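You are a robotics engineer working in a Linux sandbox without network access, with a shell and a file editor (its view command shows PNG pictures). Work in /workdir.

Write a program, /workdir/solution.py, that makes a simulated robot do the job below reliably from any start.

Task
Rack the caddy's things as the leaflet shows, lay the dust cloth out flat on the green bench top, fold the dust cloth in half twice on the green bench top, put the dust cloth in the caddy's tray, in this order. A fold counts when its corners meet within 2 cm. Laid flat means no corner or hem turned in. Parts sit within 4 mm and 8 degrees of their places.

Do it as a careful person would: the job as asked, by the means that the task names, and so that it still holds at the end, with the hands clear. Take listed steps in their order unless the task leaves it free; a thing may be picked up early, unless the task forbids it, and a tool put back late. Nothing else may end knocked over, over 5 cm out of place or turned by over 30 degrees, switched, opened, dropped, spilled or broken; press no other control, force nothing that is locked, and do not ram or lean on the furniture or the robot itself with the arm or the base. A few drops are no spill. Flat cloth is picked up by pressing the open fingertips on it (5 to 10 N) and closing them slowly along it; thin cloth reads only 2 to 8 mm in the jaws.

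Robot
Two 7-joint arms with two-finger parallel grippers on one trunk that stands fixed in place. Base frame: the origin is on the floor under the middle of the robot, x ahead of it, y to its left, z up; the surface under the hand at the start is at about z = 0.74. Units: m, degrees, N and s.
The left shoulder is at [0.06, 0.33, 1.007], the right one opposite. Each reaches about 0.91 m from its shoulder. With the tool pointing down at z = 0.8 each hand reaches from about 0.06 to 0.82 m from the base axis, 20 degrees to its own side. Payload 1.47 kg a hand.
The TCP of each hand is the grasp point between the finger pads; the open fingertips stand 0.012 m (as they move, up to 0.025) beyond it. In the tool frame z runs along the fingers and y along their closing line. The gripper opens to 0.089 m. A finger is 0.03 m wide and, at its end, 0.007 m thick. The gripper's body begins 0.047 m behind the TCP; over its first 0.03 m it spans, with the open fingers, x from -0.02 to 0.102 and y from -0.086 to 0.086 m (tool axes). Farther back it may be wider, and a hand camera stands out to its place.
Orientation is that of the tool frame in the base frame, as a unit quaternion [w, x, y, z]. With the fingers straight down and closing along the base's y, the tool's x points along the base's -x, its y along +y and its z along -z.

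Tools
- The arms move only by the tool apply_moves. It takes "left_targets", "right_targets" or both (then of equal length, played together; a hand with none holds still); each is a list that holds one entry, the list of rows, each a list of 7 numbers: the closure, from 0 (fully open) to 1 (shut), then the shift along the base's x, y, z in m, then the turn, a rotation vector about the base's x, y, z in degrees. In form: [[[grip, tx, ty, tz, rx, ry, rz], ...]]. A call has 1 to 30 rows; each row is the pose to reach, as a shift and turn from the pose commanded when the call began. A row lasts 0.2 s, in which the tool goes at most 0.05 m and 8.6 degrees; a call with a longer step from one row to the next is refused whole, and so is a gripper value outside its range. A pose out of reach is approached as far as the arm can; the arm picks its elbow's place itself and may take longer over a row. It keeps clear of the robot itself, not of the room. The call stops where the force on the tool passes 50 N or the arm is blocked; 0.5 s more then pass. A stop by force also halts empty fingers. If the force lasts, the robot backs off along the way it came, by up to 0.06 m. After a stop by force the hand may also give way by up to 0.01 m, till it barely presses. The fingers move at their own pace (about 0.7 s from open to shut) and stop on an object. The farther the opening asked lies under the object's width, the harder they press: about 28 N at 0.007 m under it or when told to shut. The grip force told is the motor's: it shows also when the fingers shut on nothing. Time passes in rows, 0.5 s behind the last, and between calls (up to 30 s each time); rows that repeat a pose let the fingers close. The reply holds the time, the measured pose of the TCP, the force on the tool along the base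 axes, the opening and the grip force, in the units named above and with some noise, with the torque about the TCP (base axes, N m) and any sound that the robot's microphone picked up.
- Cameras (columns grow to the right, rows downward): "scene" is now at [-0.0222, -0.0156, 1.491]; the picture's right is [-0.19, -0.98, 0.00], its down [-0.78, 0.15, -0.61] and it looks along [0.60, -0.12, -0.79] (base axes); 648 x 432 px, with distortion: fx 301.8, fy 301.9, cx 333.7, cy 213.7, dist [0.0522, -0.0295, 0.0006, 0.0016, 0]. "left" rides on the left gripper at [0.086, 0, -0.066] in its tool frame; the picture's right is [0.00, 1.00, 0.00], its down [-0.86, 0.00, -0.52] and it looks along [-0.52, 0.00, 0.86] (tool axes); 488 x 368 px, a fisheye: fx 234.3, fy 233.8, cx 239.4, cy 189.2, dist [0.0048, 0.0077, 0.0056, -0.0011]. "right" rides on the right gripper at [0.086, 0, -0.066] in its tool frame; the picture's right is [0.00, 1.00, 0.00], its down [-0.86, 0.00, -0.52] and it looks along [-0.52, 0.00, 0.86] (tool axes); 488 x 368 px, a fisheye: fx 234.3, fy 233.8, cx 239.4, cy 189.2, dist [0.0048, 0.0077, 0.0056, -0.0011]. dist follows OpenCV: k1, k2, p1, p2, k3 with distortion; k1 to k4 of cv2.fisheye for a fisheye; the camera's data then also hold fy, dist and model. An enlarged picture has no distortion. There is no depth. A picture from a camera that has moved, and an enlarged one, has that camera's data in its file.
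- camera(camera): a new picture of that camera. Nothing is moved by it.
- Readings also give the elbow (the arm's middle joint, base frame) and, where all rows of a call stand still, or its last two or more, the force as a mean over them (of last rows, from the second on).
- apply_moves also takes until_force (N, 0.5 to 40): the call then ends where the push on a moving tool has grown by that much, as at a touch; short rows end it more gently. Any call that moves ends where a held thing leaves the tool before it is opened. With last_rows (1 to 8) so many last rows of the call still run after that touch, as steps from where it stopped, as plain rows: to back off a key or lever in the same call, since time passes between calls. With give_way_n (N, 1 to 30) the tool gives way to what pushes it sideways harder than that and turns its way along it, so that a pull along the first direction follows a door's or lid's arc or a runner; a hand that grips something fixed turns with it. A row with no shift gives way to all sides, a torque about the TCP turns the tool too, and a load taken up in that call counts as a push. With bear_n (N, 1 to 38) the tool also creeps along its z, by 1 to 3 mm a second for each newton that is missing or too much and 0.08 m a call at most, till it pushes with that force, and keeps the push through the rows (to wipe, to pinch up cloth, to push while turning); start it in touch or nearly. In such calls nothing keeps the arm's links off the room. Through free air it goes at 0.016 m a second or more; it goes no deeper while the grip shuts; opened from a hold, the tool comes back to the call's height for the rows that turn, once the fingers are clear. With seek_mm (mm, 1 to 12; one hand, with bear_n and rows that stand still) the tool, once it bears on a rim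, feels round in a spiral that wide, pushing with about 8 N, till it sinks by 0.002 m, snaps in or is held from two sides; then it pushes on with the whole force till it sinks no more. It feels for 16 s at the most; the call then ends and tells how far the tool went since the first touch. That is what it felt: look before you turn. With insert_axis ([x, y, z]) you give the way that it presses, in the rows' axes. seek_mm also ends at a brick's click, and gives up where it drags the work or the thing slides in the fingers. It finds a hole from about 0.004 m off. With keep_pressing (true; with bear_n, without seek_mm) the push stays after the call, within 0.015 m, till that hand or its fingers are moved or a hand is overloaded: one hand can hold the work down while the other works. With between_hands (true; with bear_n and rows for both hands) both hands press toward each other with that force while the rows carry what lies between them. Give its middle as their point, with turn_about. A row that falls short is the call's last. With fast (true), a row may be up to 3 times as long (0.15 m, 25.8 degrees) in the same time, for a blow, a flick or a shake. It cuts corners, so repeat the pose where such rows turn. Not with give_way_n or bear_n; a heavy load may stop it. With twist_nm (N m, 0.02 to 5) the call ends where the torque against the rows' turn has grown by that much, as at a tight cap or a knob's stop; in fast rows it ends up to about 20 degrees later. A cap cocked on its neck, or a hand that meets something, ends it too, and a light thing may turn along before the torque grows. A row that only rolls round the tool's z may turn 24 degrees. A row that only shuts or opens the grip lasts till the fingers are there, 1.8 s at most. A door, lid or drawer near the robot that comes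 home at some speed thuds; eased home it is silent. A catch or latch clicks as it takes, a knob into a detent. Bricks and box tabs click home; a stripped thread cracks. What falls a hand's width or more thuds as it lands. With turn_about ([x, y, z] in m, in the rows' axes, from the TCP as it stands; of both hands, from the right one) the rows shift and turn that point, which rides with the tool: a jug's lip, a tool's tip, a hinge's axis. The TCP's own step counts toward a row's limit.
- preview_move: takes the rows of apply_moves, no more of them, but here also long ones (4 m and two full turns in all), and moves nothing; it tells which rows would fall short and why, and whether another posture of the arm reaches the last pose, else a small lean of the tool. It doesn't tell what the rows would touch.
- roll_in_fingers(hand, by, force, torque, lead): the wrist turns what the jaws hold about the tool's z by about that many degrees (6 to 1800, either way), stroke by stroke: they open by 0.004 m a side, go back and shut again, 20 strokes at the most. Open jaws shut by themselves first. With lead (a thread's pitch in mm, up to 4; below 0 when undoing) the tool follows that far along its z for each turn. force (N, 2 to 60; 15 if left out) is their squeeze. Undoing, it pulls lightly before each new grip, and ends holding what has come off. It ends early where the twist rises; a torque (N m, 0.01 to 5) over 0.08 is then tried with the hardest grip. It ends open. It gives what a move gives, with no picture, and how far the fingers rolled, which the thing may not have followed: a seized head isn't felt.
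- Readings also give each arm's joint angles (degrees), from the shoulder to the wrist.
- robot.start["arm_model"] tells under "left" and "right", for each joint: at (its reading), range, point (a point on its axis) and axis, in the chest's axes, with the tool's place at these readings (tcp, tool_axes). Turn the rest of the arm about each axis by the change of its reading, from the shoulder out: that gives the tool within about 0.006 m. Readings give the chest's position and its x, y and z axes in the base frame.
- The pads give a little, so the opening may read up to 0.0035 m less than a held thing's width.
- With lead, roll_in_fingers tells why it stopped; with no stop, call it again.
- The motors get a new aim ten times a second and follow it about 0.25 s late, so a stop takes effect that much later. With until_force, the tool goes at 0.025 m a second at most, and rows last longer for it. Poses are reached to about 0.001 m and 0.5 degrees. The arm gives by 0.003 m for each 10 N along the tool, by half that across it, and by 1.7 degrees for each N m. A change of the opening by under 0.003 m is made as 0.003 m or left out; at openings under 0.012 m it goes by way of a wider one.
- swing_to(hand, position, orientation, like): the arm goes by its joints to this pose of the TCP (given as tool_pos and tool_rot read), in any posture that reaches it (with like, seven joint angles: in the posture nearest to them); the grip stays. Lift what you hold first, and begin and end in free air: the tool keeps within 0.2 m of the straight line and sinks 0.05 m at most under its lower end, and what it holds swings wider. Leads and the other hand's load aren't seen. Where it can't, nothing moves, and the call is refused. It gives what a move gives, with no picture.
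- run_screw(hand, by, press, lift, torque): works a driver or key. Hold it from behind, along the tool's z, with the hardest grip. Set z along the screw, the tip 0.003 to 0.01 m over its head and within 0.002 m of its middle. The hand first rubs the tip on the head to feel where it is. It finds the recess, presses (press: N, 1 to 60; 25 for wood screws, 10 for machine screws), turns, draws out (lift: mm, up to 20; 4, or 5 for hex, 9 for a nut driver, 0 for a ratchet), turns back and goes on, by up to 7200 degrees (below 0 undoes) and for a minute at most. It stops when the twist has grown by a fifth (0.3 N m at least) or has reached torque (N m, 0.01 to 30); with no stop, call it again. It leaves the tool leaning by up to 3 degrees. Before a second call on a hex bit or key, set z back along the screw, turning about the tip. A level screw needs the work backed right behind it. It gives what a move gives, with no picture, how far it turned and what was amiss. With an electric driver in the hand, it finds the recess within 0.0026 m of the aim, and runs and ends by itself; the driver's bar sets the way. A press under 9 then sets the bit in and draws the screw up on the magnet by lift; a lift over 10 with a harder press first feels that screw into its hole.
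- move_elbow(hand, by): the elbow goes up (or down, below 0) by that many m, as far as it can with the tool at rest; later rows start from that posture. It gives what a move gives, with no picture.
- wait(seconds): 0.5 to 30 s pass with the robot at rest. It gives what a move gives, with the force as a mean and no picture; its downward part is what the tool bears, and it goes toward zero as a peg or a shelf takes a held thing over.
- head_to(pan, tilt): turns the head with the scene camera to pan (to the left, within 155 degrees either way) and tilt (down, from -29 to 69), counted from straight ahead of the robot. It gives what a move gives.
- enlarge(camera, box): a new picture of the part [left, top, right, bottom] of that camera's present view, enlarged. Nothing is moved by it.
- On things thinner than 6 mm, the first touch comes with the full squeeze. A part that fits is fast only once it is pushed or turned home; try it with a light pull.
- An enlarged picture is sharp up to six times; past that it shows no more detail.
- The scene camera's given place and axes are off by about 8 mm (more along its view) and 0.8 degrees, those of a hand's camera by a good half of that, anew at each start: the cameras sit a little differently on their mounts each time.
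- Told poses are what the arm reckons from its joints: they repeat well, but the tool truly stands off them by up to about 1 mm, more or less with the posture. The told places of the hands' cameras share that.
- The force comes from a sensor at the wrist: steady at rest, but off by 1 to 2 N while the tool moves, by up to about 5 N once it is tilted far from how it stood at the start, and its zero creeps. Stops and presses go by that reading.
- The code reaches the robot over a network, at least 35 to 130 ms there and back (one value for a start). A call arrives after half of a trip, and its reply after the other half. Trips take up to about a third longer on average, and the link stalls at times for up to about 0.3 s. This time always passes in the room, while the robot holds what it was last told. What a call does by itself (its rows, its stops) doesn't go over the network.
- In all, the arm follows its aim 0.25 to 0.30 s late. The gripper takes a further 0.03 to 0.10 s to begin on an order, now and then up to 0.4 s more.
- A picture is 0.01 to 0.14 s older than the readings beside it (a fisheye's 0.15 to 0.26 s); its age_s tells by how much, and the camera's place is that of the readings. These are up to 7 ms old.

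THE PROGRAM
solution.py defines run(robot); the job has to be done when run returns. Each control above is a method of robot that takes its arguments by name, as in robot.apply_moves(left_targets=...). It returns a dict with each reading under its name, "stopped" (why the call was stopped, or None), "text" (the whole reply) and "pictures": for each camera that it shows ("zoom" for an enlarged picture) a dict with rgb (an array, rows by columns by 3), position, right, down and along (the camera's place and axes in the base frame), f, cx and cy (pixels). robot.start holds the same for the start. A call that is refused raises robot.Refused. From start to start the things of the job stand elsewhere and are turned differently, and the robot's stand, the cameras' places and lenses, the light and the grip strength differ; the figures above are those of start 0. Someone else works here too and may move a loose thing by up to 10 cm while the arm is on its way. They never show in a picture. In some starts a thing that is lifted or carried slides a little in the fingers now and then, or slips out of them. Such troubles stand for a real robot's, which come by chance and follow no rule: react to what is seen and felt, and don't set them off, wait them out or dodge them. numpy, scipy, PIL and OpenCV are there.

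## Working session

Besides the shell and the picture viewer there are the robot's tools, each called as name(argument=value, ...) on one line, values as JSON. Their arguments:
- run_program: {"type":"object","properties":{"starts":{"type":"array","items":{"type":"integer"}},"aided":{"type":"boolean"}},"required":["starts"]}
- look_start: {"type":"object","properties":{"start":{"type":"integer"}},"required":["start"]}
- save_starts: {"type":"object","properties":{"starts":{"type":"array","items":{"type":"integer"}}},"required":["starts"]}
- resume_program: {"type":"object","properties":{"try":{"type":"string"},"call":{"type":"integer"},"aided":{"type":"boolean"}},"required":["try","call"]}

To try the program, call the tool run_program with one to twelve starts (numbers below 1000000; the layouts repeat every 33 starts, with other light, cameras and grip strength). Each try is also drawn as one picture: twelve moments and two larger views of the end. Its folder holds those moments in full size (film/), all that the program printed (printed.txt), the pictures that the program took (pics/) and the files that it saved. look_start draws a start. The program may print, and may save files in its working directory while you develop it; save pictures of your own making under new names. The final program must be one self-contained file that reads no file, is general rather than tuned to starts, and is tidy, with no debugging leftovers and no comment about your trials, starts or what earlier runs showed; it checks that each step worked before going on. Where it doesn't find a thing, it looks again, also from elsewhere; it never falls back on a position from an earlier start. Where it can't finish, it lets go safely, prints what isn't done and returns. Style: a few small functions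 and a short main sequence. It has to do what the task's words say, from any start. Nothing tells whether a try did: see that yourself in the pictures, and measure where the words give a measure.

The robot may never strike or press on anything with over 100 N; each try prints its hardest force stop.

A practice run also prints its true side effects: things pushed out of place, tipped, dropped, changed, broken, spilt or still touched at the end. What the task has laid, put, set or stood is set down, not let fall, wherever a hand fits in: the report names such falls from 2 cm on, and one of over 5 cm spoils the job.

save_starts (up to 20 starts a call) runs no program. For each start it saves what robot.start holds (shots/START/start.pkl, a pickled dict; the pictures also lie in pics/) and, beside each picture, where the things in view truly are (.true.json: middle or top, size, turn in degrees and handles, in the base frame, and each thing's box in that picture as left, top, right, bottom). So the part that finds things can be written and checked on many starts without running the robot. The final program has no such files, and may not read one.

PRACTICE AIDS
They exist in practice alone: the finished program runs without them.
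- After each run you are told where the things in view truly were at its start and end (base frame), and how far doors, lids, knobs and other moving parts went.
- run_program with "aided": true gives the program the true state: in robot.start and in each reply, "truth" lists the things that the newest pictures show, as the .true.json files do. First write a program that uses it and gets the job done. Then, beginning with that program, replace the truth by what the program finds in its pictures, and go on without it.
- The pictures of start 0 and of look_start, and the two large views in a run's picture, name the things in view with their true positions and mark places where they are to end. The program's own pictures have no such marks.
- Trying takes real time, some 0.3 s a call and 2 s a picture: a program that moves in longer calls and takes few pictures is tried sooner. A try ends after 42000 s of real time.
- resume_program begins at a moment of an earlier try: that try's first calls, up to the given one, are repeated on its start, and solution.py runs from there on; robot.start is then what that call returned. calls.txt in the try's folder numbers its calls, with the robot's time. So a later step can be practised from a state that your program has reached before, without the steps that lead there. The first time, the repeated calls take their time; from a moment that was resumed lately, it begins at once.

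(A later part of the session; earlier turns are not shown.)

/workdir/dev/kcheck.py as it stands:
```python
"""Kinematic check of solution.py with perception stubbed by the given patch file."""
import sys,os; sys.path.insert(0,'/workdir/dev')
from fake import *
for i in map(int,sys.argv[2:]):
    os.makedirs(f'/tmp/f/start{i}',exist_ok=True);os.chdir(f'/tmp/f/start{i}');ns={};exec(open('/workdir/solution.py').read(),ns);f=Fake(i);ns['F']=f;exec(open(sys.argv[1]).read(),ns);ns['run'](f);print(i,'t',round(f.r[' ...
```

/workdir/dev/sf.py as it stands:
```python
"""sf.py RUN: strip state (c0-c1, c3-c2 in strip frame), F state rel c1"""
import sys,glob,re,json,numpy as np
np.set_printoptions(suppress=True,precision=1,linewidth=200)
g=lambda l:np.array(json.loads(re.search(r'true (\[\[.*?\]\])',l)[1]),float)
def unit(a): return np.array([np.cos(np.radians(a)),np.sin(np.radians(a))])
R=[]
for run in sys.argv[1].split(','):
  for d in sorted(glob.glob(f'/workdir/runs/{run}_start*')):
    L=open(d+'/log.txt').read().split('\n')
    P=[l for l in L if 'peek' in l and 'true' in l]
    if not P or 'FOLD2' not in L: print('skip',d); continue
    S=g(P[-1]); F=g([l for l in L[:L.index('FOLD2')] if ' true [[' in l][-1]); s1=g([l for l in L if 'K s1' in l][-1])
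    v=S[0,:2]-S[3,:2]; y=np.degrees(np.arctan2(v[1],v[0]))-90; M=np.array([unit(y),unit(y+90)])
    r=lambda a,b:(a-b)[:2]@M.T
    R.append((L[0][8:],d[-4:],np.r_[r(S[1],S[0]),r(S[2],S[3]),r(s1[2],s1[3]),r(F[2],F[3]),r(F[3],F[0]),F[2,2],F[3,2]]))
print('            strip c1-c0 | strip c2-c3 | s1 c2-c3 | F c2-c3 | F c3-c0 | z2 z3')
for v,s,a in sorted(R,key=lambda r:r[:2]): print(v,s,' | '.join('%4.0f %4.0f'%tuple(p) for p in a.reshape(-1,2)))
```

run_program(starts=[745,746,747,748,749,750,751,752,753,754,755,756])

```text
start 745: the program ran to its end; ended at 480 s after 245 calls; force stops 0; side effects: none; picture: runs/070_start745/film.png
truly, at the start (base frame, m): blue tester pot middle [0.523, -0.328, 0.774], turned -118.0 degrees; green tester pot middle [0.652, -0.396, 0.774], turned -118.0 degrees; red tester pot middle [0.584, -0.525, 0.774], turned -118.0 degrees; roller sleeve middle [0.52, -0.491, 0.796], turned 152.0 degrees; roller sleeve middle [0.455, -0.457, 0.796], turned 152.0 degrees; yellow edging tape middle [0.589, -0.445, 0.758], turned 152.0 degrees; purple edging tape middle [0.518, -0.408, 0.758], turned 152.0 degrees; sanding sponge middle [0.588, -0.362, 0.783], turned 62.0 degrees; dust cloth middle [0.611, 0.321, 0.757], its own corners [[0.735, 0.415, 0.745], [0.525, 0.434, 0.745], [0.475, 0.236, 0.755], [0.701, 0.208, 0.745]], 43% lying open; green bench top top [0.771, -0.02, 0.74], turned -90.0 degrees; caddy's tray top [0.554, -0.426, 0.746], turned 152.0 degrees; paint caddy middle [0.527, -0.477, 0.775], turned 152.0 degrees
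truly, at the end (base frame, m): blue tester pot middle [0.549, -0.589, 0.774], turned -25.0 degrees; green tester pot middle [0.487, -0.556, 0.774], turned -36.0 degrees; red tester pot middle [0.422, -0.523, 0.774], turned -71.0 degrees; roller sleeve middle [0.379, -0.564, 0.816], turned 154.0 degrees; roller sleeve middle [0.538, -0.648, 0.816], turned 155.0 degrees; yellow edging tape middle [0.491, -0.622, 0.778], turned 124.0 degrees; purple edging tape middle [0.491, -0.623, 0.802], turned 145.0 degrees; sanding sponge middle [0.433, -0.592, 0.783], turned -28.0 degrees; dust cloth middle [0.557, -0.421, 0.752], its own corners [[0.518, -0.316, 0.747], [0.514, -0.324, 0.748], [0.505, -0.321, 0.75], [0.512, -0.325, 0.752]], 27% lying open; green bench top top [0.771, -0.02, 0.74], turned -90.0 degrees; caddy's tray top [0.554, -0.426, 0.746], turned 152.0 degrees

start 746: the program ran to its end; ended at 517 s after 263 calls; force stops 0; side effects: none; picture: runs/070_start746/film.png
truly, at the start (base frame, m): blue tester pot middle [0.787, -0.318, 0.774], turned 178.0 degrees; green tester pot middle [0.781, -0.463, 0.774], turned 178.0 degrees; red tester pot middle [0.636, -0.458, 0.774], turned 178.0 degrees; roller sleeve middle [0.638, -0.385, 0.796], turned 88.0 degrees; roller sleeve middle [0.641, -0.312, 0.796], turned 88.0 degrees; yellow edging tape middle [0.71, -0.428, 0.758], turned 88.0 degrees; purple edging tape middle [0.713, -0.348, 0.758], turned 88.0 degrees; sanding sponge middle [0.784, -0.39, 0.783], turned -2.0 degrees; dust cloth middle [0.533, 0.374, 0.757], its own corners [[0.66, 0.465, 0.745], [0.451, 0.49, 0.745], [0.394, 0.294, 0.755], [0.619, 0.26, 0.745]], 43% lying open; green bench top top [0.671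, 0.03, 0.74], turned -90.0 degrees; caddy's tray top [0.711, -0.388, 0.746], turned 88.0 degrees; cloth tray middle [0.533, 0.372, 0.748], turned -98.0 degrees; leaflet middle [0.797, 0.143, 0.873], turned -91.0 degrees; paint caddy middle [0.654, -0.386, 0.775], turned 88.0 degrees
truly, at the end (base frame, m): blue tester pot middle [0.553, -0.457, 0.774], turned -91.0 degrees; green tester pot middle [0.556, -0.385, 0.774], turned -98.0 degrees; red tester pot middle [0.559, -0.314, 0.774], turned -95.0 degrees; roller sleeve middle [0.505, -0.293, 0.816], turned 92.0 degrees; roller sleeve middle [0.497, -0.471, 0.816], turned 87.0 degrees; yellow edging tape middle [0.498, -0.418, 0.778], turned 57.0 degrees; purple edging tape middle [0.497, -0.418, 0.802], turned 79.0 degrees; sanding sponge middle [0.501, -0.353, 0.783], turned 87.0 degrees; dust cloth middle [0.712, -0.39, 0.754], its own corners [[0.794, -0.314, 0.747], [0.782, -0.313, 0.749], [0.779, -0.31, 0.749], [0.787, -0.319, 0.753]], 24% lying open; green bench top top [0.671, 0.03, 0.74], turned -90.0 degrees; caddy's tray top [0.704, -0.391, 0.746], turned 87.0 degrees

start 747: the program ran to its end; ended at 528 s after 262 calls; force stops 0; side effects: none; picture: runs/070_start747/film.png
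truly, at the start (base frame, m): blue tester pot middle [0.635, -0.641, 0.774], turned 32.0 degrees; green tester pot middle [0.556, -0.518, 0.774], turned 32.0 degrees; red tester pot middle [0.68, -0.44, 0.774], turned 32.0 degrees; roller sleeve middle [0.719, -0.501, 0.796], turned -58.0 degrees; roller sleeve middle [0.758, -0.563, 0.796], turned -58.0 degrees; yellow edging tape middle [0.636, -0.506, 0.758], turned -58.0 degrees; purple edging tape middle [0.679, -0.574, 0.758], turned -58.0 degrees; sanding sponge middle [0.595, -0.579, 0.783], turned -148.0 degrees; dust cloth middle [0.609, 0.321, 0.757], its own corners [[0.723, 0.427, 0.745], [0.513, 0.425, 0.745], [0.482, 0.224, 0.755], [0.71, 0.219, 0.745]], 42% lying open; green bench top top [0.771, -0.02, 0.74], turned -90.0 degrees; caddy's tray top [0.657, -0.54, 0.746], turned -58.0 degrees; cloth tray middle [0.609, 0.319, 0.748], turned -91.0 degrees
truly, at the end (base frame, m): blue tester pot middle [0.732, -0.404, 0.774], turned -56.0 degrees; green tester pot middle [0.771, -0.464, 0.774], turned -44.0 degrees; red tester pot middle [0.811, -0.525, 0.774], turned -70.0 degrees; roller sleeve middle [0.77, -0.358, 0.816], turned -52.0 degrees; roller sleeve middle [0.868, -0.509, 0.816], turned -53.0 degrees; yellow edging tape middle [0.8, -0.403, 0.778], turned 7.0 degrees; purple edging tape middle [0.8, -0.403, 0.802], turned -51.0 degrees; sanding sponge middle [0.835, -0.458, 0.783], turned -57.0 degrees; dust cloth middle [0.664, -0.531, 0.754], its own corners [[0.689, -0.426, 0.747], [0.68, -0.431, 0.749], [0.67, -0.421, 0.752], [0.677, -0.426, 0.753]], 25% lying open; green bench top top [0.771, -0.02, 0.74], turned -90.0 degrees; caddy's tray top [0.65, -0.545, 0.746], turned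 -57.0 degrees

start 748: the program ran to its end; ended at 509 s after 268 calls; force stops 0; side effects: none; picture: runs/070_start748/film.png
truly, at the start (base frame, m): blue tester pot middle [0.574, -0.645, 0.774], turned 54.0 degrees; green tester pot middle [0.455, -0.56, 0.774], turned 54.0 degrees; red tester pot middle [0.54, -0.441, 0.774], turned 54.0 degrees; roller sleeve middle [0.6, -0.484, 0.796], turned -36.0 degrees; roller sleeve middle [0.659, -0.526, 0.796], turned -36.0 degrees; yellow edging tape middle [0.524, -0.52, 0.758], turned -36.0 degrees; purple edging tape middle [0.59, -0.566, 0.758], turned -36.0 degrees; sanding sponge middle [0.514, -0.602, 0.783], turned -126.0 degrees; dust cloth middle [0.645, 0.242, 0.757], its own corners [[0.751, 0.356, 0.745], [0.541, 0.339, 0.745], [0.525, 0.135, 0.755], [0.753, 0.147, 0.745]], 43% lying open; green bench top top [0.771, -0.02, 0.74], turned -90.0 degrees; caddy's tray top [0.557, -0.543, 0.746], turned -36.0 degrees; cloth tray middle [0.645, 0.24, 0.748], turned -86.0 degrees
truly, at the end (base frame, m): blue tester pot middle [0.586, -0.385, 0.774], turned -38.0 degrees; green tester pot middle [0.643, -0.429, 0.774], turned -28.0 degrees; red tester pot middle [0.702, -0.471, 0.774], turned 27.0 degrees; roller sleeve middle [0.605, -0.329, 0.816], turned -38.0 degrees; roller sleeve middle [0.749, -0.437, 0.816], turned -38.0 degrees; yellow edging tape middle [0.648, -0.361, 0.778], turned 12.0 degrees; purple edging tape middle [0.649, -0.362, 0.802], turned -17.0 degrees; sanding sponge middle [0.701, -0.401, 0.783], turned -37.0 degrees; dust cloth middle [0.561, -0.541, 0.754], its own corners [[0.54, -0.431, 0.747], [0.532, -0.441, 0.749], [0.532, -0.438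, 0.75], [0.535, -0.444, 0.753]], 25% lying open; green bench top top [0.771, -0.02, 0.74], turned -90.0 degrees; caddy's tray top [0.557, -0.546, 0.746], turned -37.0 degrees

start 749: the program ran to its end; ended at 685 s after 364 calls; force stops 0; side effects: none; picture: runs/070_start749/film.png
truly, at the start (base frame, m): blue tester pot middle [0.722, -0.531, 0.774], turned 70.0 degrees; green tester pot middle [0.584, -0.481, 0.774], turned 70.0 degrees; red tester pot middle [0.634, -0.344, 0.774], turned 70.0 degrees; roller sleeve middle [0.703, -0.369, 0.796], turned -20.0 degrees; roller sleeve middle [0.771, -0.394, 0.796], turned -20.0 degrees; yellow edging tape middle [0.64, -0.424, 0.758], turned -20.0 degrees; purple edging tape middle [0.716, -0.451, 0.758], turned -20.0 degrees; sanding sponge middle [0.653, -0.506, 0.783], turned -110.0 degrees; dust cloth middle [0.64, 0.154, 0.757], its own corners [[0.772, 0.238, 0.745], [0.564, 0.274, 0.745], [0.498, 0.081, 0.755], [0.721, 0.035, 0.745]], 43% lying open; green bench top top [0.771, -0.12, 0.74], turned -90.0 degrees; caddy's tray top [0.678, -0.437, 0.746], turned -20.0 degrees; cloth tray middle [0.64, 0.152, 0.748], turned -101.0 degrees; paint caddy middle [0.697, -0.384, 0.775], turned -20.0 degrees
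truly, at the end (base frame, m): blue tester pot middle [0.658, -0.274, 0.774], turned -15.0 degrees; green tester pot middle [0.726, -0.298, 0.774], turned -12.0 degrees; red tester pot middle [0.796, -0.323, 0.774], turned 49.0 degrees; roller sleeve middle [0.661, -0.215, 0.816], turned -21.0 degrees; roller sleeve middle [0.831, -0.276, 0.816], turned -16.0 degrees; yellow edging tape middle [0.712, -0.233, 0.778], turned 28.0 degrees; purple edging tape middle [0.713, -0.233, 0.802], turned 3.0 degrees; sanding sponge middle [0.773, -0.255, 0.783], turned 160.0 degrees; dust cloth middle [0.681, -0.426, 0.754], its own corners [[0.625, -0.332, 0.747], [0.622, -0.341, 0.748], [0.62, -0.338, 0.75], [0.622, -0.342, 0.753]], 24% lying open; green bench top top [0.771, -0.12, 0.74], turned -90.0 degrees; caddy's tray top [0.678, -0.436, 0.746], turned -20.0 degrees

start 750: the program ran to its end; ended at 503 s after 252 calls; force stops 0; side effects: none; picture: runs/070_start750/film.png
truly, at the start (base frame, m): blue tester pot middle [0.62, -0.74, 0.774], turned 59.0 degrees; green tester pot middle [0.495, -0.665, 0.774], turned 59.0 degrees; red tester pot middle [0.57, -0.54, 0.774], turned 59.0 degrees; roller sleeve middle [0.632, -0.577, 0.796], turned -31.0 degrees; roller sleeve middle [0.695, -0.614, 0.796], turned -31.0 degrees; yellow edging tape middle [0.561, -0.619, 0.758], turned -31.0 degrees; purple edging tape middle [0.629, -0.66, 0.758], turned -31.0 degrees; sanding sponge middle [0.558, -0.702, 0.783], turned -121.0 degrees; dust cloth middle [0.733, 0.254, 0.757], its own corners [[0.849, 0.359, 0.745], [0.639, 0.36, 0.745], [0.605, 0.159, 0.755], [0.833, 0.15, 0.745]], 42% lying open; green bench top top [0.771, -0.12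, 0.74], turned -90.0 degrees; caddy's tray top [0.595, -0.64, 0.746], turned -31.0 degrees
truly, at the end (base frame, m): blue tester pot middle [0.603, -0.477, 0.774], turned -32.0 degrees; green tester pot middle [0.665, -0.515, 0.774], turned -23.0 degrees; red tester pot middle [0.727, -0.551, 0.774], turned 33.0 degrees; roller sleeve middle [0.617, -0.42, 0.816], turned -31.0 degrees; roller sleeve middle [0.772, -0.512, 0.816], turned -31.0 degrees; yellow edging tape middle [0.663, -0.446, 0.778], turned 19.0 degrees; purple edging tape middle [0.663, -0.446, 0.802], turned -9.0 degrees; sanding sponge middle [0.72, -0.48, 0.783], turned -31.0 degrees; dust cloth middle [0.594, -0.628, 0.757], its own corners [[0.564, -0.529, 0.747], [0.559, -0.536, 0.75], [0.557, -0.537, 0.751], [0.568, -0.539, 0.754]], 21% lying open; green bench top top [0.771, -0.12, 0.74], turned -90.0 degrees; caddy's tray top [0.591, -0.64, 0.746], turned -31.0 degrees

start 751: the program ran to its end; ended at 586 s after 301 calls; force stops 0; side effects: none; picture: runs/070_start751/film.png
truly, at the start (base frame, m): blue tester pot middle [0.608, -0.199, 0.774], turned -99.0 degrees; green tester pot middle [0.753, -0.222, 0.774], turned -99.0 degrees; red tester pot middle [0.73, -0.366, 0.774], turned -99.0 degrees; roller sleeve middle [0.658, -0.355, 0.796], turned 171.0 degrees; roller sleeve middle [0.586, -0.343, 0.796], turned 171.0 degrees; yellow edging tape middle [0.709, -0.289, 0.758], turned 171.0 degrees; purple edging tape middle [0.629, -0.276, 0.758], turned 171.0 degrees; sanding sponge middle [0.68, -0.21, 0.783], turned 81.0 degrees; dust cloth middle [0.714, 0.413, 0.757], its own corners [[0.841, 0.505, 0.745], [0.631, 0.528, 0.745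], [0.577, 0.331, 0.755], [0.802, 0.299, 0.745]], 43% lying open; green bench top top [0.821, 0.03, 0.74], turned -90.0 degrees; caddy's tray top [0.669, -0.282, 0.746], turned 171.0 degrees
truly, at the end (base frame, m): blue tester pot middle [0.715, -0.443, 0.774], turned -11.0 degrees; green tester pot middle [0.644, -0.431, 0.774], turned -16.0 degrees; red tester pot middle [0.574, -0.42, 0.774], turned -56.0 degrees; roller sleeve middle [0.724, -0.5, 0.816], turned 175.0 degrees; roller sleeve middle [0.548, -0.472, 0.816], turned 174.0 degrees; yellow edging tape middle [0.67, -0.493, 0.778], turned 140.0 degrees; purple edging tape middle [0.67, -0.492, 0.802], turned 163.0 degrees; sanding sponge middle [0.607, -0.483, 0.783], turned -10.0 degrees; dust cloth middle [0.665, -0.276, 0.756], its own corners [[0.609, -0.191, 0.747], [0.603, -0.198, 0.748], [0.6, -0.189, 0.748], [0.61, -0.187, 0.751]], 24% lying open; green bench top top [0.821, 0.03, 0.74], turned -90.0 degrees; caddy's tray top [0.668, -0.285, 0.746], turned 171.0 degrees

start 752: the program ran to its end; ended at 528 s after 274 calls; force stops 0; side effects: none; picture: runs/070_start752/film.png
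truly, at the start (base frame, m): blue tester pot middle [0.507, -0.251, 0.774], turned 4.0 degrees; green tester pot middle [0.496, -0.105, 0.774], turned 4.0 degrees; red tester pot middle [0.642, -0.095, 0.774], turned 4.0 degrees; roller sleeve middle [0.647, -0.168, 0.796], turned -86.0 degrees; roller sleeve middle [0.652, -0.24, 0.796], turned -86.0 degrees; yellow edging tape middle [0.571, -0.133, 0.758], turned -86.0 degrees; purple edging tape middle [0.577, -0.213, 0.758], turned -86.0 degrees; sanding sponge middle [0.501, -0.178, 0.783], turned -176.0 degrees; dust cloth middle [0.643, 0.312, 0.757], its own corners [[0.699, 0.457, 0.745], [0.51, 0.363, 0.745], [0.571, 0.168, 0.755], [0.778, 0.263, 0.745]], 43% lying open; green bench top top [0.721, 0.03, 0.74], turned -90.0 degrees; caddy's tray top [0.574, -0.173, 0.746], turned -86.0 degrees; paint caddy middle [0.631, -0.169, 0.775], turned -86.0 degrees; cloth tray middle [0.644, 0.31, 0.748], turned -65.0 degrees
truly, at the end (base frame, m): blue tester pot middle [0.713, -0.092, 0.774], turned 97.0 degrees; green tester pot middle [0.718, -0.164, 0.774], turned 87.0 degrees; red tester pot middle [0.72, -0.236, 0.774], turned 86.0 degrees; roller sleeve middle [0.767, -0.071, 0.816], turned -83.0 degrees; roller sleeve middle [0.777, -0.251, 0.816], turned -79.0 degrees; yellow edging tape middle [0.771, -0.125, 0.778], turned -108.0 degrees; purple edging tape middle [0.771, -0.126, 0.802], turned -94.0 degrees; sanding sponge middle [0.776, -0.191, 0.783], turned -87.0 degrees; dust cloth middle [0.569, -0.165, 0.754], its own corners [[0.487, -0.096, 0.749], [0.485, -0.106, 0.749], [0.483, -0.109, 0.749], [0.484, -0.103, 0.752]], 25% lying open; green bench top top [0.721, 0.03, 0.74], turned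 -90.0 degrees; caddy's tray top [0.57, -0.171, 0.746], turned -87.0 degrees

start 753: the program ran to its end; ended at 487 s after 254 calls; force stops 0; side effects: none; picture: runs/070_start753/film.png
truly, at the start (base frame, m): blue tester pot middle [0.552, -0.232, 0.774], turned -120.0 degrees; green tester pot middle [0.679, -0.304, 0.774], turned -120.0 degrees; red tester pot middle [0.607, -0.431, 0.774], turned -120.0 degrees; roller sleeve middle [0.543, -0.395, 0.796], turned 150.0 degrees; roller sleeve middle [0.48, -0.359, 0.796], turned 150.0 degrees; yellow edging tape middle [0.614, -0.351, 0.758], turned 150.0 degrees; purple edging tape middle [0.544, -0.311, 0.758], turned 150.0 degrees; sanding sponge middle [0.615, -0.268, 0.783], turned 60.0 degrees; dust cloth middle [0.653, 0.314, 0.757], its own corners [[0.779, 0.406, 0.745], [0.569, 0.428, 0.745], [0.516, 0.231, 0.755], [0.742, 0.2, 0.745]], 43% lying open; green bench top top [0.671, -0.02, 0.74], turned -90.0 degrees; caddy's tray top [0.579, -0.331, 0.746], turned 150.0 degrees; paint caddy middle [0.551, -0.381, 0.775], turned 150.0 degrees
truly, at the end (base frame, m): blue tester pot middle [0.569, -0.498, 0.774], turned -31.0 degrees; green tester pot middle [0.507, -0.461, 0.774], turned -39.0 degrees; red tester pot middle [0.445, -0.425, 0.774], turned -78.0 degrees; roller sleeve middle [0.401, -0.464, 0.816], turned 150.0 degrees; roller sleeve middle [0.556, -0.555, 0.816], turned 149.0 degrees; yellow edging tape middle [0.51, -0.529, 0.778], turned 124.0 degrees; purple edging tape middle [0.51, -0.528, 0.802], turned 146.0 degrees; sanding sponge middle [0.453, -0.495, 0.783], turned -30.0 degrees; dust cloth middle [0.586, -0.319, 0.755], its own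 corners [[0.55, -0.22, 0.747], [0.544, -0.23, 0.749], [0.54, -0.228, 0.75], [0.547, -0.224, 0.752]], 24% lying open; green bench top top [0.671, -0.02, 0.74], turned -90.0 degrees; caddy's tray top [0.581, -0.333, 0.746], turned 150.0 degrees

start 754: the program ran to its end; ended at 512 s after 267 calls; force stops 0; side effects: none; picture: runs/070_start754/film.png
truly, at the start (base frame, m): blue tester pot middle [0.708, -0.55, 0.774], turned 101.0 degrees; green tester pot middle [0.565, -0.579, 0.774], turned 101.0 degrees; red tester pot middle [0.536, -0.435, 0.774], turned 101.0 degrees; roller sleeve middle [0.608, -0.421, 0.796], turned 11.0 degrees; roller sleeve middle [0.68, -0.407, 0.796], turned 11.0 degrees; yellow edging tape middle [0.583, -0.501, 0.758], turned 11.0 degrees; purple edging tape middle [0.662, -0.485, 0.758], turned 11.0 degrees; sanding sponge middle [0.637, -0.564, 0.783], turned -79.0 degrees; dust cloth middle [0.626, 0.422, 0.757], its own corners [[0.735, 0.534, 0.745], [0.525, 0.522, 0.745], [0.504, 0.319, 0.755], [0.732, 0.325, 0.745]], 43% lying open; green bench top top [0.721, 0.08, 0.74], turned -90.0 degrees; caddy's tray top [0.622, -0.493, 0.746], turned 11.0 degrees
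truly, at the end (base frame, m): blue tester pot middle [0.523, -0.363, 0.774], turned 13.0 degrees; green tester pot middle [0.594, -0.349, 0.774], turned 24.0 degrees; red tester pot middle [0.665, -0.335, 0.774], turned 20.0 degrees; roller sleeve middle [0.493, -0.311, 0.816], turned 13.0 degrees; roller sleeve middle [0.671, -0.276, 0.816], turned 13.0 degrees; yellow edging tape middle [0.548, -0.3, 0.778], turned 57.0 degrees; purple edging tape middle [0.546, -0.299, 0.802], turned 28.0 degrees; sanding sponge middle [0.611, -0.286, 0.783], turned 11.0 degrees; dust cloth middle [0.614, -0.484, 0.756], its own corners [[0.534, -0.424, 0.758], [0.532, -0.431, 0.758], [0.525, -0.432, 0.761], [0.527, -0.426, 0.763]], 23% lying open; green bench top top [0.721, 0.08, 0.74], turned -90.0 degrees; caddy's tray top [0.622, -0.493, 0.746], turned 11.0 degrees

start 755: the program ran to its end; ended at 553 s after 281 calls; force stops 0; side effects: none; picture: runs/070_start755/film.png
truly, at the start (base frame, m): blue tester pot middle [0.651, -0.517, 0.774], turned 36.0 degrees; green tester pot middle [0.566, -0.398, 0.774], turned 36.0 degrees; red tester pot middle [0.685, -0.313, 0.774], turned 36.0 degrees; roller sleeve middle [0.727, -0.372, 0.796], turned -54.0 degrees; roller sleeve middle [0.77, -0.432, 0.796], turned -54.0 degrees; yellow edging tape middle [0.644, -0.382, 0.758], turned -54.0 degrees; purple edging tape middle [0.691, -0.448, 0.758], turned -54.0 degrees; sanding sponge middle [0.609, -0.458, 0.783], turned -144.0 degrees; dust cloth middle [0.658, 0.351, 0.757], its own corners [[0.757, 0.471, 0.745], [0.549, 0.441, 0.745], [0.545, 0.237, 0.755], [0.772, 0.262, 0.745]], 43% lying open; green bench top top [0.821, 0.03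, 0.74], turned -90.0 degrees; caddy's tray top [0.668, -0.415, 0.746], turned -54.0 degrees; cloth tray middle [0.659, 0.349, 0.748], turned -83.0 degrees
truly, at the end (base frame, m): blue tester pot middle [0.736, -0.264, 0.774], turned -45.0 degrees; green tester pot middle [0.778, -0.322, 0.774], turned -41.0 degrees; red tester pot middle [0.82, -0.38, 0.774], turned 12.0 degrees; roller sleeve middle [0.77, -0.216, 0.816], turned -47.0 degrees; roller sleeve middle [0.877, -0.362, 0.816], turned -43.0 degrees; yellow edging tape middle [0.802, -0.259, 0.778], turned 5.0 degrees; purple edging tape middle [0.803, -0.26, 0.802], turned -45.0 degrees; sanding sponge middle [0.84, -0.312, 0.783], turned -54.0 degrees; dust cloth middle [0.679, -0.405, 0.752], its own corners [[0.697, -0.3, 0.747], [0.688, -0.307, 0.749], [0.676, -0.294, 0.75], [0.682, -0.298, 0.753]], 27% lying open; green bench top top [0.821, 0.03, 0.74], turned -90.0 degrees; caddy's tray top [0.661, -0.409, 0.746], turned -54.0 degrees

start 756: the program ran to its end; ended at 638 s after 336 calls; force stops 0; side effects: none; picture: runs/070_start756/film.png
truly, at the start (base frame, m): blue tester pot middle [0.819, -0.493, 0.774], turned 131.0 degrees; green tester pot middle [0.709, -0.59, 0.774], turned 131.0 degrees; red tester pot middle [0.613, -0.48, 0.774], turned 131.0 degrees; roller sleeve middle [0.668, -0.432, 0.796], turned 41.0 degrees; roller sleeve middle [0.723, -0.384, 0.796], turned 41.0 degrees; yellow edging tape middle [0.686, -0.513, 0.758], turned 41.0 degrees; purple edging tape middle [0.746, -0.46, 0.758], turned 41.0 degrees; sanding sponge middle [0.764, -0.542, 0.783], turned -49.0 degrees; dust cloth middle [0.573, 0.283, 0.757], its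 own corners [[0.652, 0.418, 0.745], [0.451, 0.356, 0.745], [0.479, 0.154, 0.755], [0.698, 0.213, 0.745]], 43% lying open; green bench top top [0.671, 0.03, 0.74], turned -90.0 degrees; caddy's tray top [0.716, -0.487, 0.746], turned 41.0 degrees; cloth tray middle [0.573, 0.281, 0.748], turned -74.0 degrees
truly, at the end (base frame, m): blue tester pot middle [0.557, -0.422, 0.774], turned 47.0 degrees; green tester pot middle [0.61, -0.374, 0.774], turned 59.0 degrees; red tester pot middle [0.664, -0.325, 0.774], turned 101.0 degrees; roller sleeve middle [0.508, -0.393, 0.816], turned 42.0 degrees; roller sleeve middle [0.64, -0.272, 0.816], turned 43.0 degrees; yellow edging tape middle [0.546, -0.357, 0.778], turned 96.0 degrees; purple edging tape middle [0.546, -0.357, 0.802], turned 66.0 degrees; sanding sponge middle [0.594, -0.312, 0.783], turned -138.0 degrees; dust cloth middle [0.703, -0.477, 0.755], its own corners [[0.597, -0.48, 0.747], [0.602, -0.484, 0.749], [0.601, -0.488, 0.75], [0.602, -0.477, 0.753]], 24% lying open; green bench top top [0.671, 0.03, 0.74], turned -90.0 degrees; caddy's tray top [0.71, -0.483, 0.746], turned 42.0 degrees
```

```bash
cd /workdir/dev; cat ../runs/070_start*/printed.txt | grep -v "^$" | sort | uniq -c | head; timeout 400 ./py pw.py 070 | cut -c1-150; cat zz.py
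```

```text
745 share 0.87 way  -7.2 shift [0. 0.] near [  0. 171.] B [174. 157.] top y 170 crease far 5 near 7
746 share 0.90 way  -7.8 shift [-3.  0.] near [  0. 172.] B [167. 162.] top y 175 crease far 13 near 8
747 share 0.94 way  -7.8 shift [0. 1.] near [  0. 172.] B [165. 162.] top y 164 crease far 16 near 9
748 share 0.89 way  -6.8 shift [ 1. -2.] near [  0. 173.] B [170. 160.] top y 165 crease far 8 near 5
749 share 0.82 way  -7.4 shift [ 1. -2.] near [  0. 172.] B [174. 160.] top y 173 crease far 4 near 8
750 share 0.92 way  -7.5 shift [ 1. -1.] near [  0. 172.] B [168. 159.] top y 170 crease far 12 near 6
751 share 0.87 way  -7.2 shift [ 1. -1.] near [ -0. 172.] B [174. 161.] top y 179 crease far 15 near 11
752 share 0.94 way  -8.0 shift [-2. -3.] near [  0. 173.] B [164. 160.] top y 167 crease far 14 near 11
753 share 0.89 way  -7.7 shift [-0.  0.] near [  0. 172.] B [175. 159.] top y 173 crease far 15 near 11
754 share 0.92 way  -8.0 shift [-3.  1.] near [  0. 171.] B [165. 161.] top y 170 crease far 14 near 6
755 share 0.92 way  -8.3 shift [1. 4.] near [  0. 172.] B [166. 159.] top y 188 crease far 20 near 17
756 share 0.92 way  -6.8 shift [ 0. -3.] near [  0. 171.] B [168. 159.] top y 170 crease far 15 near 8
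"""zz.py RUN starts idx,idx: crops round the cloth in the zoom pictures counted from the end"""
import sys,cv2,numpy as np,glob
R=[]
for s in sys.argv[2].split(','):
    Z=sorted(glob.glob(f'/workdir/runs/{sys.argv[1]}_start{s}/pics/*_zoom.png')); T=[]
    for i in sys.argv[3].split(','):
        im=cv2.imread(Z[-int(i)]); f=im.astype(float)+1
        m=((f[...,2]/f[...,1]>1.5)&(f[...,2]/f[...,0]>3.3)&(f[...,2]>110)).astype(np.uint8)
        m=cv2.morphologyEx(m,cv2.MORPH_OPEN,np.ones((9,9))); n,l,st,c=cv2.connectedComponentsWithStats(m); k=1+st[1:,4].argmax() if n>1 else 0
        x,y,w,h=st[k,:4]; r=int(max(w,h)*0.6); p=cv2.getRectSubPix(im,(2*r,2*r),(float(x+w/2),float(y+h/2)))
        p=cv2.resize(p,(400,400),interpolation=cv2.INTER_CUBIC); cv2.putText(p,f'{s} {Z[-int(i)][-12:-9]}',(4,20),0,.7,(255,255,255),2); T.append(p)
    R.append(np.vstack(T))
cv2.imwrite('/tmp/a.png',np.hstack(R))
```

View /tmp/a.png

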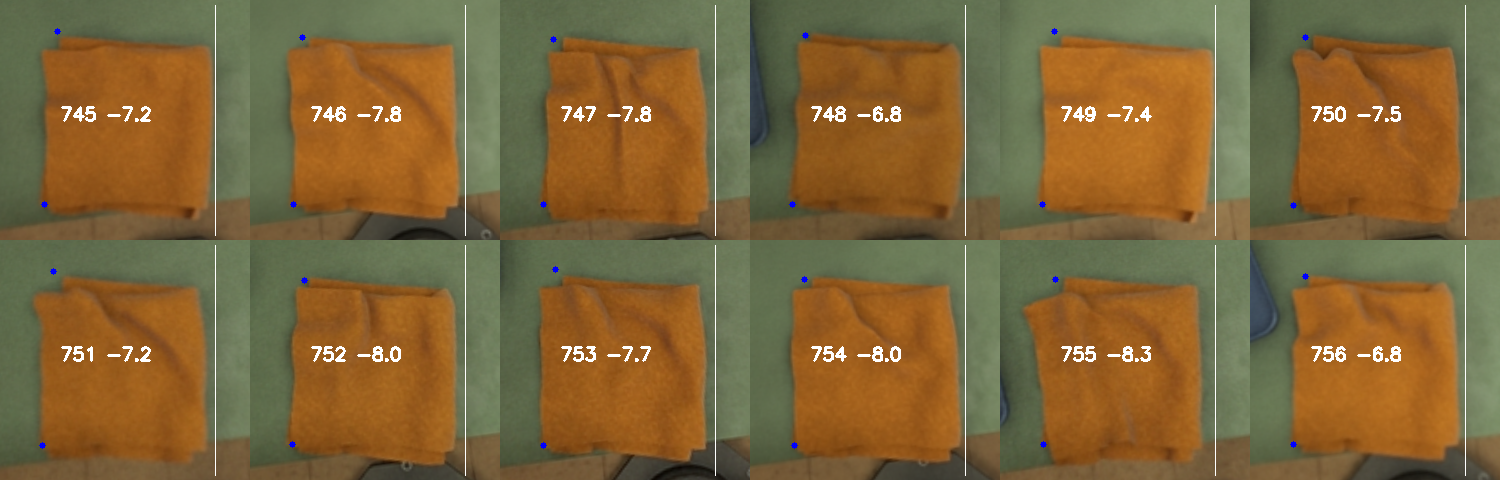

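```bash
cd /workdir/dev; for f in f_cloth_019.py f_cloth_021.py f_cloth_023.py f_cloth_025.py f_cloth_038.py f_cloth_045.py; do echo "== $f"; sed -n '/^def fold_again/,/^def [a-z_]*(/p' $f | tail -12 | head -10 | cut -c1-160; done; cat kc.sh; grep -n "def \|clear\|collid" kcheck.py | head -30
```

```text
== f_cloth_019.py
    note('joints', rig.readings['left_joint angles'], rig.readings['right_joint angles'])
    check_cloth_held(rig, spots)
    rig.peek((zone.edge + 0.12, hem + 0.085), 0.16)
    follow([(0.175, 0.125, lean), (0.09, 0.08, 48), (0.006 + depth, 0.014, 38)], step=0.02)
    rig.log('folded', SIDE)
    rig.peek((zone.edge + 0.08, hem + 0.085), 0.12)
    free_hem(rig, spots, -AWAY)
    if VARIANT == 1:
        free_crease(rig, ["left"])

== f_cloth_021.py
    arch = ((0.02, 0.025, 0.08), (0.1, 0.06, 0.3), (0.25, 0.1, 0.45), (0.5, 0.12, 0.5), (0.75, 0.1, 0.58), (0.9, 0.06, 0.75), (0.97, 0.03, 0.95), (1, 0.016, 1))
    for part in (arch[:4], arch[4:]):
        rig.move({"left": [between(near, near_goal, *key) for key in part],
                  "right": [in_reach("right", between(far, far_goal, *key).moved(-SLACK * np.sin(np.pi * key[2]) * unit(way))) for key in part]}, step=0.02, rol
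        rig.log('arch', SIDE)
        rig.peek((zone.edge + 0.08, zone.y + 0.05), 0.15)
    check_cloth_held(rig, SIDE)
    free_crease(rig, "right")
    free_hem(rig, "left", -unit(way))

== f_cloth_023.py
    arch = ARCH
    for part in (arch[:4], arch[4:]):
        rig.move({"left": [between(near, near_goal, *key) for key in part],
                  "right": [in_reach("right", between(far, far_goal, *key).moved(-SLACK * np.sin(np.pi * key[2]) * unit(way))) for key in part]}, step=0.02, rol
        rig.log('arch', SIDE)
        rig.peek((zone.edge + 0.08, zone.y + 0.05), 0.15)
    check_cloth_held(rig, SIDE)
    free_crease(rig, "right")
    free_hem(rig, "left", -unit(way))

== f_cloth_025.py
    arch = ((0.02, 0.025, 0.08), (0.1, 0.06, 0.3), (0.25, 0.1, 0.45), (0.5, 0.115, 0.5), (0.75, 0.1, 0.58), (0.9, 0.06, 0.75), (0.97, 0.03, 0.95), (1, 0.016, 1)
    for part in (arch[:4], arch[4:]):
        rig.move({"left": [between(near, near_goal, *key) for key in part],
                  "right": [in_reach("right", between(far, far_goal, *key).moved(-SLACK * np.sin(np.pi * key[2]) * unit(way))) for key in part]}, step=0.02, rol
        rig.log('arch', SIDE)
        rig.peek((zone.edge + 0.08, zone.y + 0.05), 0.15)
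    check_cloth_held(rig, SIDE)
    free_crease(rig, "right")
    free_hem(rig, "left", -unit(way))

== f_cloth_038.py
        return {"left": left, "right": in_reach("right", right)}

    rise = ((0.02, 0.025, 0.08), (0.1, 0.065, 0.3), (0.25, 0.11, 0.45), (0.5, 0.13, 0.5))
    fall = ((0.6, 0.125, 0.7), (0.75, 0.103, 0.9), (0.9, 0.06, 1), (0.97, 0.03, 1), (1, 0.016, 1))
    for keys in (rise, fall):
        follow(rig, [pair(*key) for key in keys], step=0.02, roll=True)
    check_cloth_held(rig, SIDE)
    free_crease(rig, "right")
    free_hem(rig, "left", -unit(way))

== f_cloth_045.py
        return {"left": left, "right": in_reach("right", right)}

    rise = ((0.02, 0.016, 0.08), (0.1, 0.055, 0.3), (0.25, 0.1, 0.45), (0.5, 0.117, 0.5))
    fall = ((0.6, 0.111, 0.7), (0.75, 0.087, 0.9), (0.9, 0.042, 1), (0.97, 0.013, 1), (1, 0, 1))
    for keys in (rise, fall):
        follow(rig, [pair(*key) for key in keys], step=0.02, roll=True)
    check_cloth_held(rig, SIDE)
    free_hem(rig, "left", -unit(way))
    free_crease(rig, "right")

#!/bin/bash
cd /workdir/dev; seq 0 32 | xargs -P8 -n1 ./py kcheck.py /workdir/dev/pc.py 2>&1| grep -v "bad 0\|PRESS\|call 7 \|push_back\|VARIANT\|^[A-Z0-9]*$\|^zone\|^foot\|^nudged\|^taut\|^strip\|^RACKED" | cut -c1-110 | sed 's/call [0-9]*//; s/[0-9]* t [0-9]* calls.*/-/' | sort | uniq -c | sort -rn | head -${1:-12}
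```

View /workdir/runs/068_start739/pics/288_left.png

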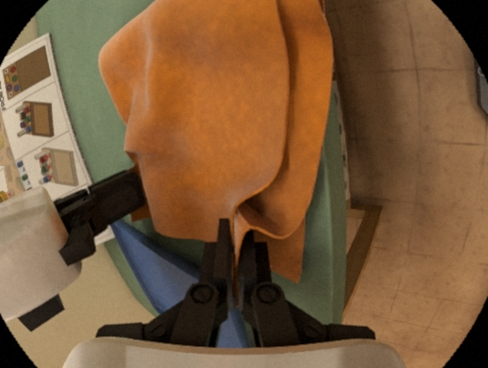

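```bash
cd /workdir/runs; for r in 040 041 042 043 044 045 046 047; do d=$(ls -d ${r}_start* | head -1); echo "== $r $(ls -d ${r}_start* | wc -l)"; sed -n '/^def fold_again/,/^def [a-z_]*(/p' $d/solution.py | grep "free_\|_goal = \|slack\|FAR_SPRING" | cut -c1-150; done; cd ../dev; ./py sf.py 044,045,046,047 2>&1 | cut -c1-90 | tail -42
```

```text
== 040 1
    near_goal = Pose(*mirrored(near, (0.005, 0.0015)), 270 + 2 * way, *min(near.lean_x, 38) * unit(2 * way), 0)
    far_goal = Pose(*mirrored(far, (0, -0.005)), far.yaw - 180, width=0)
        slack = np.sin(np.pi * turn)  # the held hems stand across the strip while the hands turn
        right = right.moved(-0.012 * slack * unit(way), -0.015 * slack * (share > 0.2))
    free_crease(rig, "right")
    free_hem(rig, "left", -unit(way))
    near_goal = Pose(*mirrored(near, SN), 270 + 2 * way, *min(near.lean_x, LEAN) * unit(2 * way), 0)
    far_goal = Pose(*mirrored(far, SF), far.yaw - 180, width=0)
        slack = np.sin(np.pi * turn)
        right = right.moved(-SLACK[0] * slack * unit(way), -SLACK[1] * slack * (share > 0.2))
== 041 1
    near_goal = Pose(*mirrored(near, (0.005, 0.0015)), 270 + 2 * way, *min(near.lean_x, 38) * unit(2 * way), 0)
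    far_goal = Pose(*mirrored(far, (0, -0.005)), far.yaw - 180, width=0)
        slack = np.sin(np.pi * turn)  # the held hems stand across the strip while the hands turn
        right = right.moved(-0.012 * slack * unit(way), -0.015 * slack * (share > 0.2))
    free_crease(rig, "right")
    free_hem(rig, "left", -unit(way))
    near_goal = Pose(*mirrored(near, (0.005, 0.0015)), 270 + 2 * way, *min(near.lean_x, 38) * unit(2 * way), 0)
    far_goal = Pose(*mirrored(far, (0, -0.005)), far.yaw - 180, width=0)
        slack = np.sin(np.pi * turn)
        right = right.moved(-0.012 * slack * unit(way), -0.015 * slack * (share > 0.2))
    free_crease(rig, "right"); look(rig,'crease'); rig.view('left')
== 042 1
    near_goal = Pose(*mirrored(near, (0.005, 0.0015)), 270 + 2 * way, *min(near.lean_x, 38) * unit(2 * way), 0)
    far_goal = Pose(*mirrored(far, (0, -0.005)), far.yaw - 180, width=0)
        slack = np.sin(np.pi * turn)  # the held hems stand across the strip while the hands turn
        right = right.moved(-0.012 * slack * unit(way), -0.015 * slack * (share > 0.2))
    free_crease(rig, "right")
    free_hem(rig, "left", -unit(way))
    near_goal = Pose(*mirrored(near, (0.005, 0.0015)), 270 + 2 * way, *min(near.lean_x, 38) * unit(2 * way), 0)
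    far_goal = Pose(*mirrored(far, (0, -0.005)), far.yaw - 180, width=0)
        slack = np.sin(np.pi * turn)
        right = right.moved(-0.012 * slack * unit(way), -0.015 * slack * (share > 0.2))
    free_crease(rig, "right"); look(rig,'crease'); rig.view('left')
== 043 1
    near_goal = Pose(*mirrored(near, (0.005, 0.0015)), 270 + 2 * way, *min(near.lean_x, 38) * unit(2 * way), 0)
    far_goal = Pose(*mirrored(far, (0, -0.005)), far.yaw - 180, width=0)
        slack = np.sin(np.pi * turn)  # the held hems stand across the strip while the hands turn
        right = right.moved(-0.012 * slack * unit(way), -0.015 * slack * (share > 0.2))
    free_crease(rig, "right")
    free_hem(rig, "left", -unit(way))
    near_goal = Pose(*mirrored(near, SN), 270 + 2 * way, *min(near.lean_x, LEAN) * unit(2 * way), 0)
    far_goal = Pose(*mirrored(far, SF), far.yaw - 180, width=0)
        slack = np.sin(np.pi * turn)
        right = right.moved(-SLACK[0] * slack * unit(way), -SLACK[1] * slack * (share > 0.2)+DZ*(share>.95))
== 044 12
    near_goal = Pose(*mirrored(near, (0.001, 0.004)), BENCH_Z + 0.02, 270 + 2 * way, *lean, 0)
    far_goal = Pose(*mirrored(far, (-0.003, -0.003)), far.z, far.yaw - 180, width=0)
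        slack = np.sin(np.pi * turn)  # the held hems stand across the strip while the hands turn
        right = right.moved(-0.012 * slack * unit(way), -0.015 * slack * (share > 0.2))
    free_hem(rig, "left", -unit(way))
    free_crease(rig, "right")
== 045 12
    near_goal = Pose(*mirrored(near, (0, 0.001)), BENCH_Z + 0.02, 270 + 2 * way, *lean, 0)
    far_goal = Pose(*mirrored(far, (-0.004, -0.005)), far.z, far.yaw - 180, width=0)
        slack = np.sin(np.pi * turn)  # the held hems stand across the strip while the hands turn
        right = right.moved(-0.012 * slack * unit(way), -0.015 * slack * (share > 0.2))
    free_hem(rig, "left", -unit(way))
    free_crease(rig, "right")
== 046 1
    near_goal = Pose(*mirrored(near, (0.004, 0.001)), 270 + 2 * way, *min(near.lean_x, 38) * unit(2 * way), 0)
    far_goal = Pose(*mirrored(far, (-0.001, -0.005)), far.yaw - 180, width=0)
        slack = np.sin(np.pi * turn)  # the held hems stand across the strip while the hands turn
        right = right.moved(-0.012 * slack * unit(way), -0.015 * slack * (share > 0.2))
    free_crease(rig, "right")
    free_hem(rig, "left", -unit(way))
== 047 12
    near_goal = Pose(*mirrored(near, (0.004, 0.001)), 270 + 2 * way, *min(near.lean_x, 38) * unit(2 * way), 0)
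    far_goal = Pose(*mirrored(far, (-0.001, -0.005)), far.yaw - 180, width=0)
        slack = np.sin(np.pi * turn)  # the held hems stand across the strip while the hands turn
        right = right.moved(-0.012 * slack * unit(way), -0.015 * slack * (share > 0.2))
    free_crease(rig, "right")
    free_hem(rig, "left", -unit(way))
skip /workdir/runs/046_start526
Traceback (most recent call last):
  File "/workdir/dev/sf.py", line 9, in <module>
    L=open(d+'/log.txt').read().split('\n')
      ~~~~^^^^^^^^^^^^^^
FileNotFoundError: [Errno 2] No such file or directory: '/workdir/runs/047_start1024/log.t
```

```bash
cd /workdir/dev; ./py sf.py 044,045 2>&1 | cut -c1-90; ls ../runs | cut -c1-3 | uniq -c | tail -32 | tr '\n' ' '
```

```text
            strip c1-c0 | strip c2-c3 | s1 c2-c3 | F c2-c3 | F c3-c0 | z2 z3
0 t495    0   -9 |   -1   -4 |   -4   -0 |    6   -8 |    4    4 |    4    6
0 t497   -3  -11 |    0   -3 |   -3   -2 |    1    3 |   -7   -9 |    4    7
0 t500   -1  -10 |   -1   -5 |   -5    0 |   -4    6 |    3    2 |    1    5
0 t504   -1  -13 |   -1   -3 |   -4   -2 |   -3   -3 |   10    6 |    6    6
0 t507    0  -10 |   -1   -5 |   -4   -0 |   -4   -7 |    5   -5 |    4    5
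0 t509    0   -8 |    0   -2 |   -2   -4 |   -3   -0 |    1   -1 |    3    7
0 t511   -2   -9 |   -3   -3 |   -3   -2 |   -2   -5 |    5    1 |    4    7
0 t513    0   -9 |    1   -2 |   -4   -3 |    1  -11 |   15   10 |    5    5
0 t516   -2  -10 |   -2   -4 |   -5   -2 |   -5   -4 |    1   -8 |    3    5
0 t519    1  -10 |    0   -2 |   -4   -2 |   -4   -6 |   10    0 |    3    5
0 t522   -2   -9 |   -0   -4 |   -4   -2 |   -4   -1 |   -1    2 |    2    4
0 t526   -0  -15 |   -0   -7 |   -3    2 |   -6   -3 |    9    7 |    1    4
C t529   -2   -8 |    0    0 |   -4   -2 |    8   -7 |   -2   -0 |    4    6
C t536   -2   -8 |   -4   -4 |   -6   -1 |   -5   -4 |    5    3 |    5    6
C t541   -2   -8 |   -1   -1 |   -5   -4 |    4   -7 |   -3    1 |    4    6
C t546   -2  -14 |    8   -7 |   -0    2 |   13   12 |    2    4 |    1   12
C t551   -1  -10 |    0   -2 |   -3   -4 |   -3   -1 |   -7  -11 |    3    6
C t557   -1  -11 |   -0   -5 |   -2   -1 |    4   -5 |    1    0 |    4    6
D t532   -0   -8 |   -1   -6 |   -5   -1 |    3   -4 |    3    2 |    4    5
D t537   -2  -11 |   -4   -2 |   -5   -2 |    1  -10 |    2   -2 |    8    6
D t542   -1  -11 |   -1   -1 |   -3   -6 |   -2    2 |   -1   -2 |    3    6
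D t548   -2   -9 |   -3   -4 |   -5   -2 |   -5   -5 |   36   17 |    4    3
D t554   -2  -11 |   -1   -5 |   -5   -1 |   -7    1 |    7   -5 |    2    7
D t559   -1  -10 |   -0   -4 |   -4   -1 |    1  -10 |    1   -2 |    4    6
      1 039       1 040       1 041       1 042       1 043      12 044      12 045       1 046      12 047      12 048      12 049      12 050      12 051      12 052       1 053      12 054       1 055       5 056       9 057      12 058      12 059      12 060       1 061      12 062      12 063      12 064      12 065       1 066       1 067       1 068      12 069      12 070 
```

```bash
cd /workdir/dev; cat > en.py <<'EOF'
import numpy as np,sys
E={745:([[518,-316,747],[514,-324,748],[505,-321,750],[512,-325,752]],(554,-426),152),
746:([[794,-314,747],[782,-313,749],[779,-310,749],[787,-319,753]],(704,-391),87),
747:([[689,-426,747],[680,-431,749],[670,-421,752],[677,-426,753]],(650,-545),-57),
748:([[540,-431,747],[532,-441,749],[532,-438,750],[535,-444,753]],(557,-546),-37),
749:([[625,-332,747],[622,-341,748],[620,-338,750],[622,-342,753]],(678,-436),-20),
750:([[564,-529,747],[559,-536,750],[557,-537,751],[568,-539,754]],(591,-640),-31),
751:([[609,-191,747],[603,-198,748],[600,-189,748],[610,-187,751]],(668,-285),171),
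752:([[487,-96,749],[485,-106,749],[483,-109,749],[484,-103,752]],(570,-171),-87),
753:([[550,-220,747],[544,-230,749],[540,-228,750],[547,-224,752]],(581,-333),150),
754:([[534,-424,758],[532,-431,758],[525,-432,761],[527,-426,763]],(622,-493),11),
755:([[697,-300,747],[688,-307,749],[676,-294,750],[682,-298,753]],(661,-409),-54),
756:([[597,-480,747],[602,-484,749],[601,-488,750],[602,-477,753]],(710,-483),42)}
exec(open('en2.py').read()) if len(sys.argv)>1 else 0
def unit(a): return np.array([np.cos(np.radians(a)),np.sin(np.radians(a))])
A=[]
for s,(C,c,y) in E.items():
    C=np.array(C,float); m=C[:,:2].mean(0)-c; k=y+np.round((np.degrees(np.arctan2(m[1],m[0]))-135-y)/90)*90
    H=(C[:,:2]-c)@np.array([unit(k),unit(k+90)]).T; D=np.linalg.norm(C[:,None]-C[None],axis=2); A.append((H[1:]-H[0]).ravel())
    print(s,' '.join('%4.0f'%v for v in A[-1]),' spread %.1f pairs %.1f'%(D.max(),max(D[0,1],D[2,3],D[0,3],D[1,2])),H[0].round())
print(np.mean(A,0).round(1),np.std(A,0).round(1))
EOF
./py en.py
```

```text
745    0   -9   -9  -11   -1  -11  spread 14.2 pairs 11.9 [-83.  80.]
746   -0  -12   -3  -15    5   -7  spread 15.7 pairs 12.7 [-82.  86.]
747   -1  -10  -15  -13   -7  -10  spread 20.3 pairs 14.5 [-79.  98.]
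748   -0  -13   -2  -10    4  -13  spread 15.2 pairs 15.2 [-83.  82.]
749    0   -9   -3   -7    1  -10  spread 12.0 pairs 12.0 [-85.  80.]
750   -1   -9   -2  -10    9   -7  spread 12.8 pairs 12.8 [-80.  81.]
751   -5   -8   -9    1    0    4  spread 13.4 pairs 10.6 [-73.  84.]
752   -3  -10   -5  -13   -3   -7  spread 13.6 pairs 10.2 [-79.  79.]
753   -0  -12   -5  -12   -1   -5  spread 13.2 pairs 11.8 [-83.  82.]
754   -3   -6  -10   -6   -7   -1  spread 12.4 pairs 8.8 [-73.  85.]
755    0  -11  -17  -13  -10  -11  spread 22.0 pairs 17.7 [-67.  93.]
756    1   -6   -2   -9    6   -1  spread 11.4 pairs 11.4 [-82.  78.]
[ -0.9  -9.6  -6.8 -10.   -0.4  -6.5] [1.7 2.  5.  4.  5.5 4.9]
```

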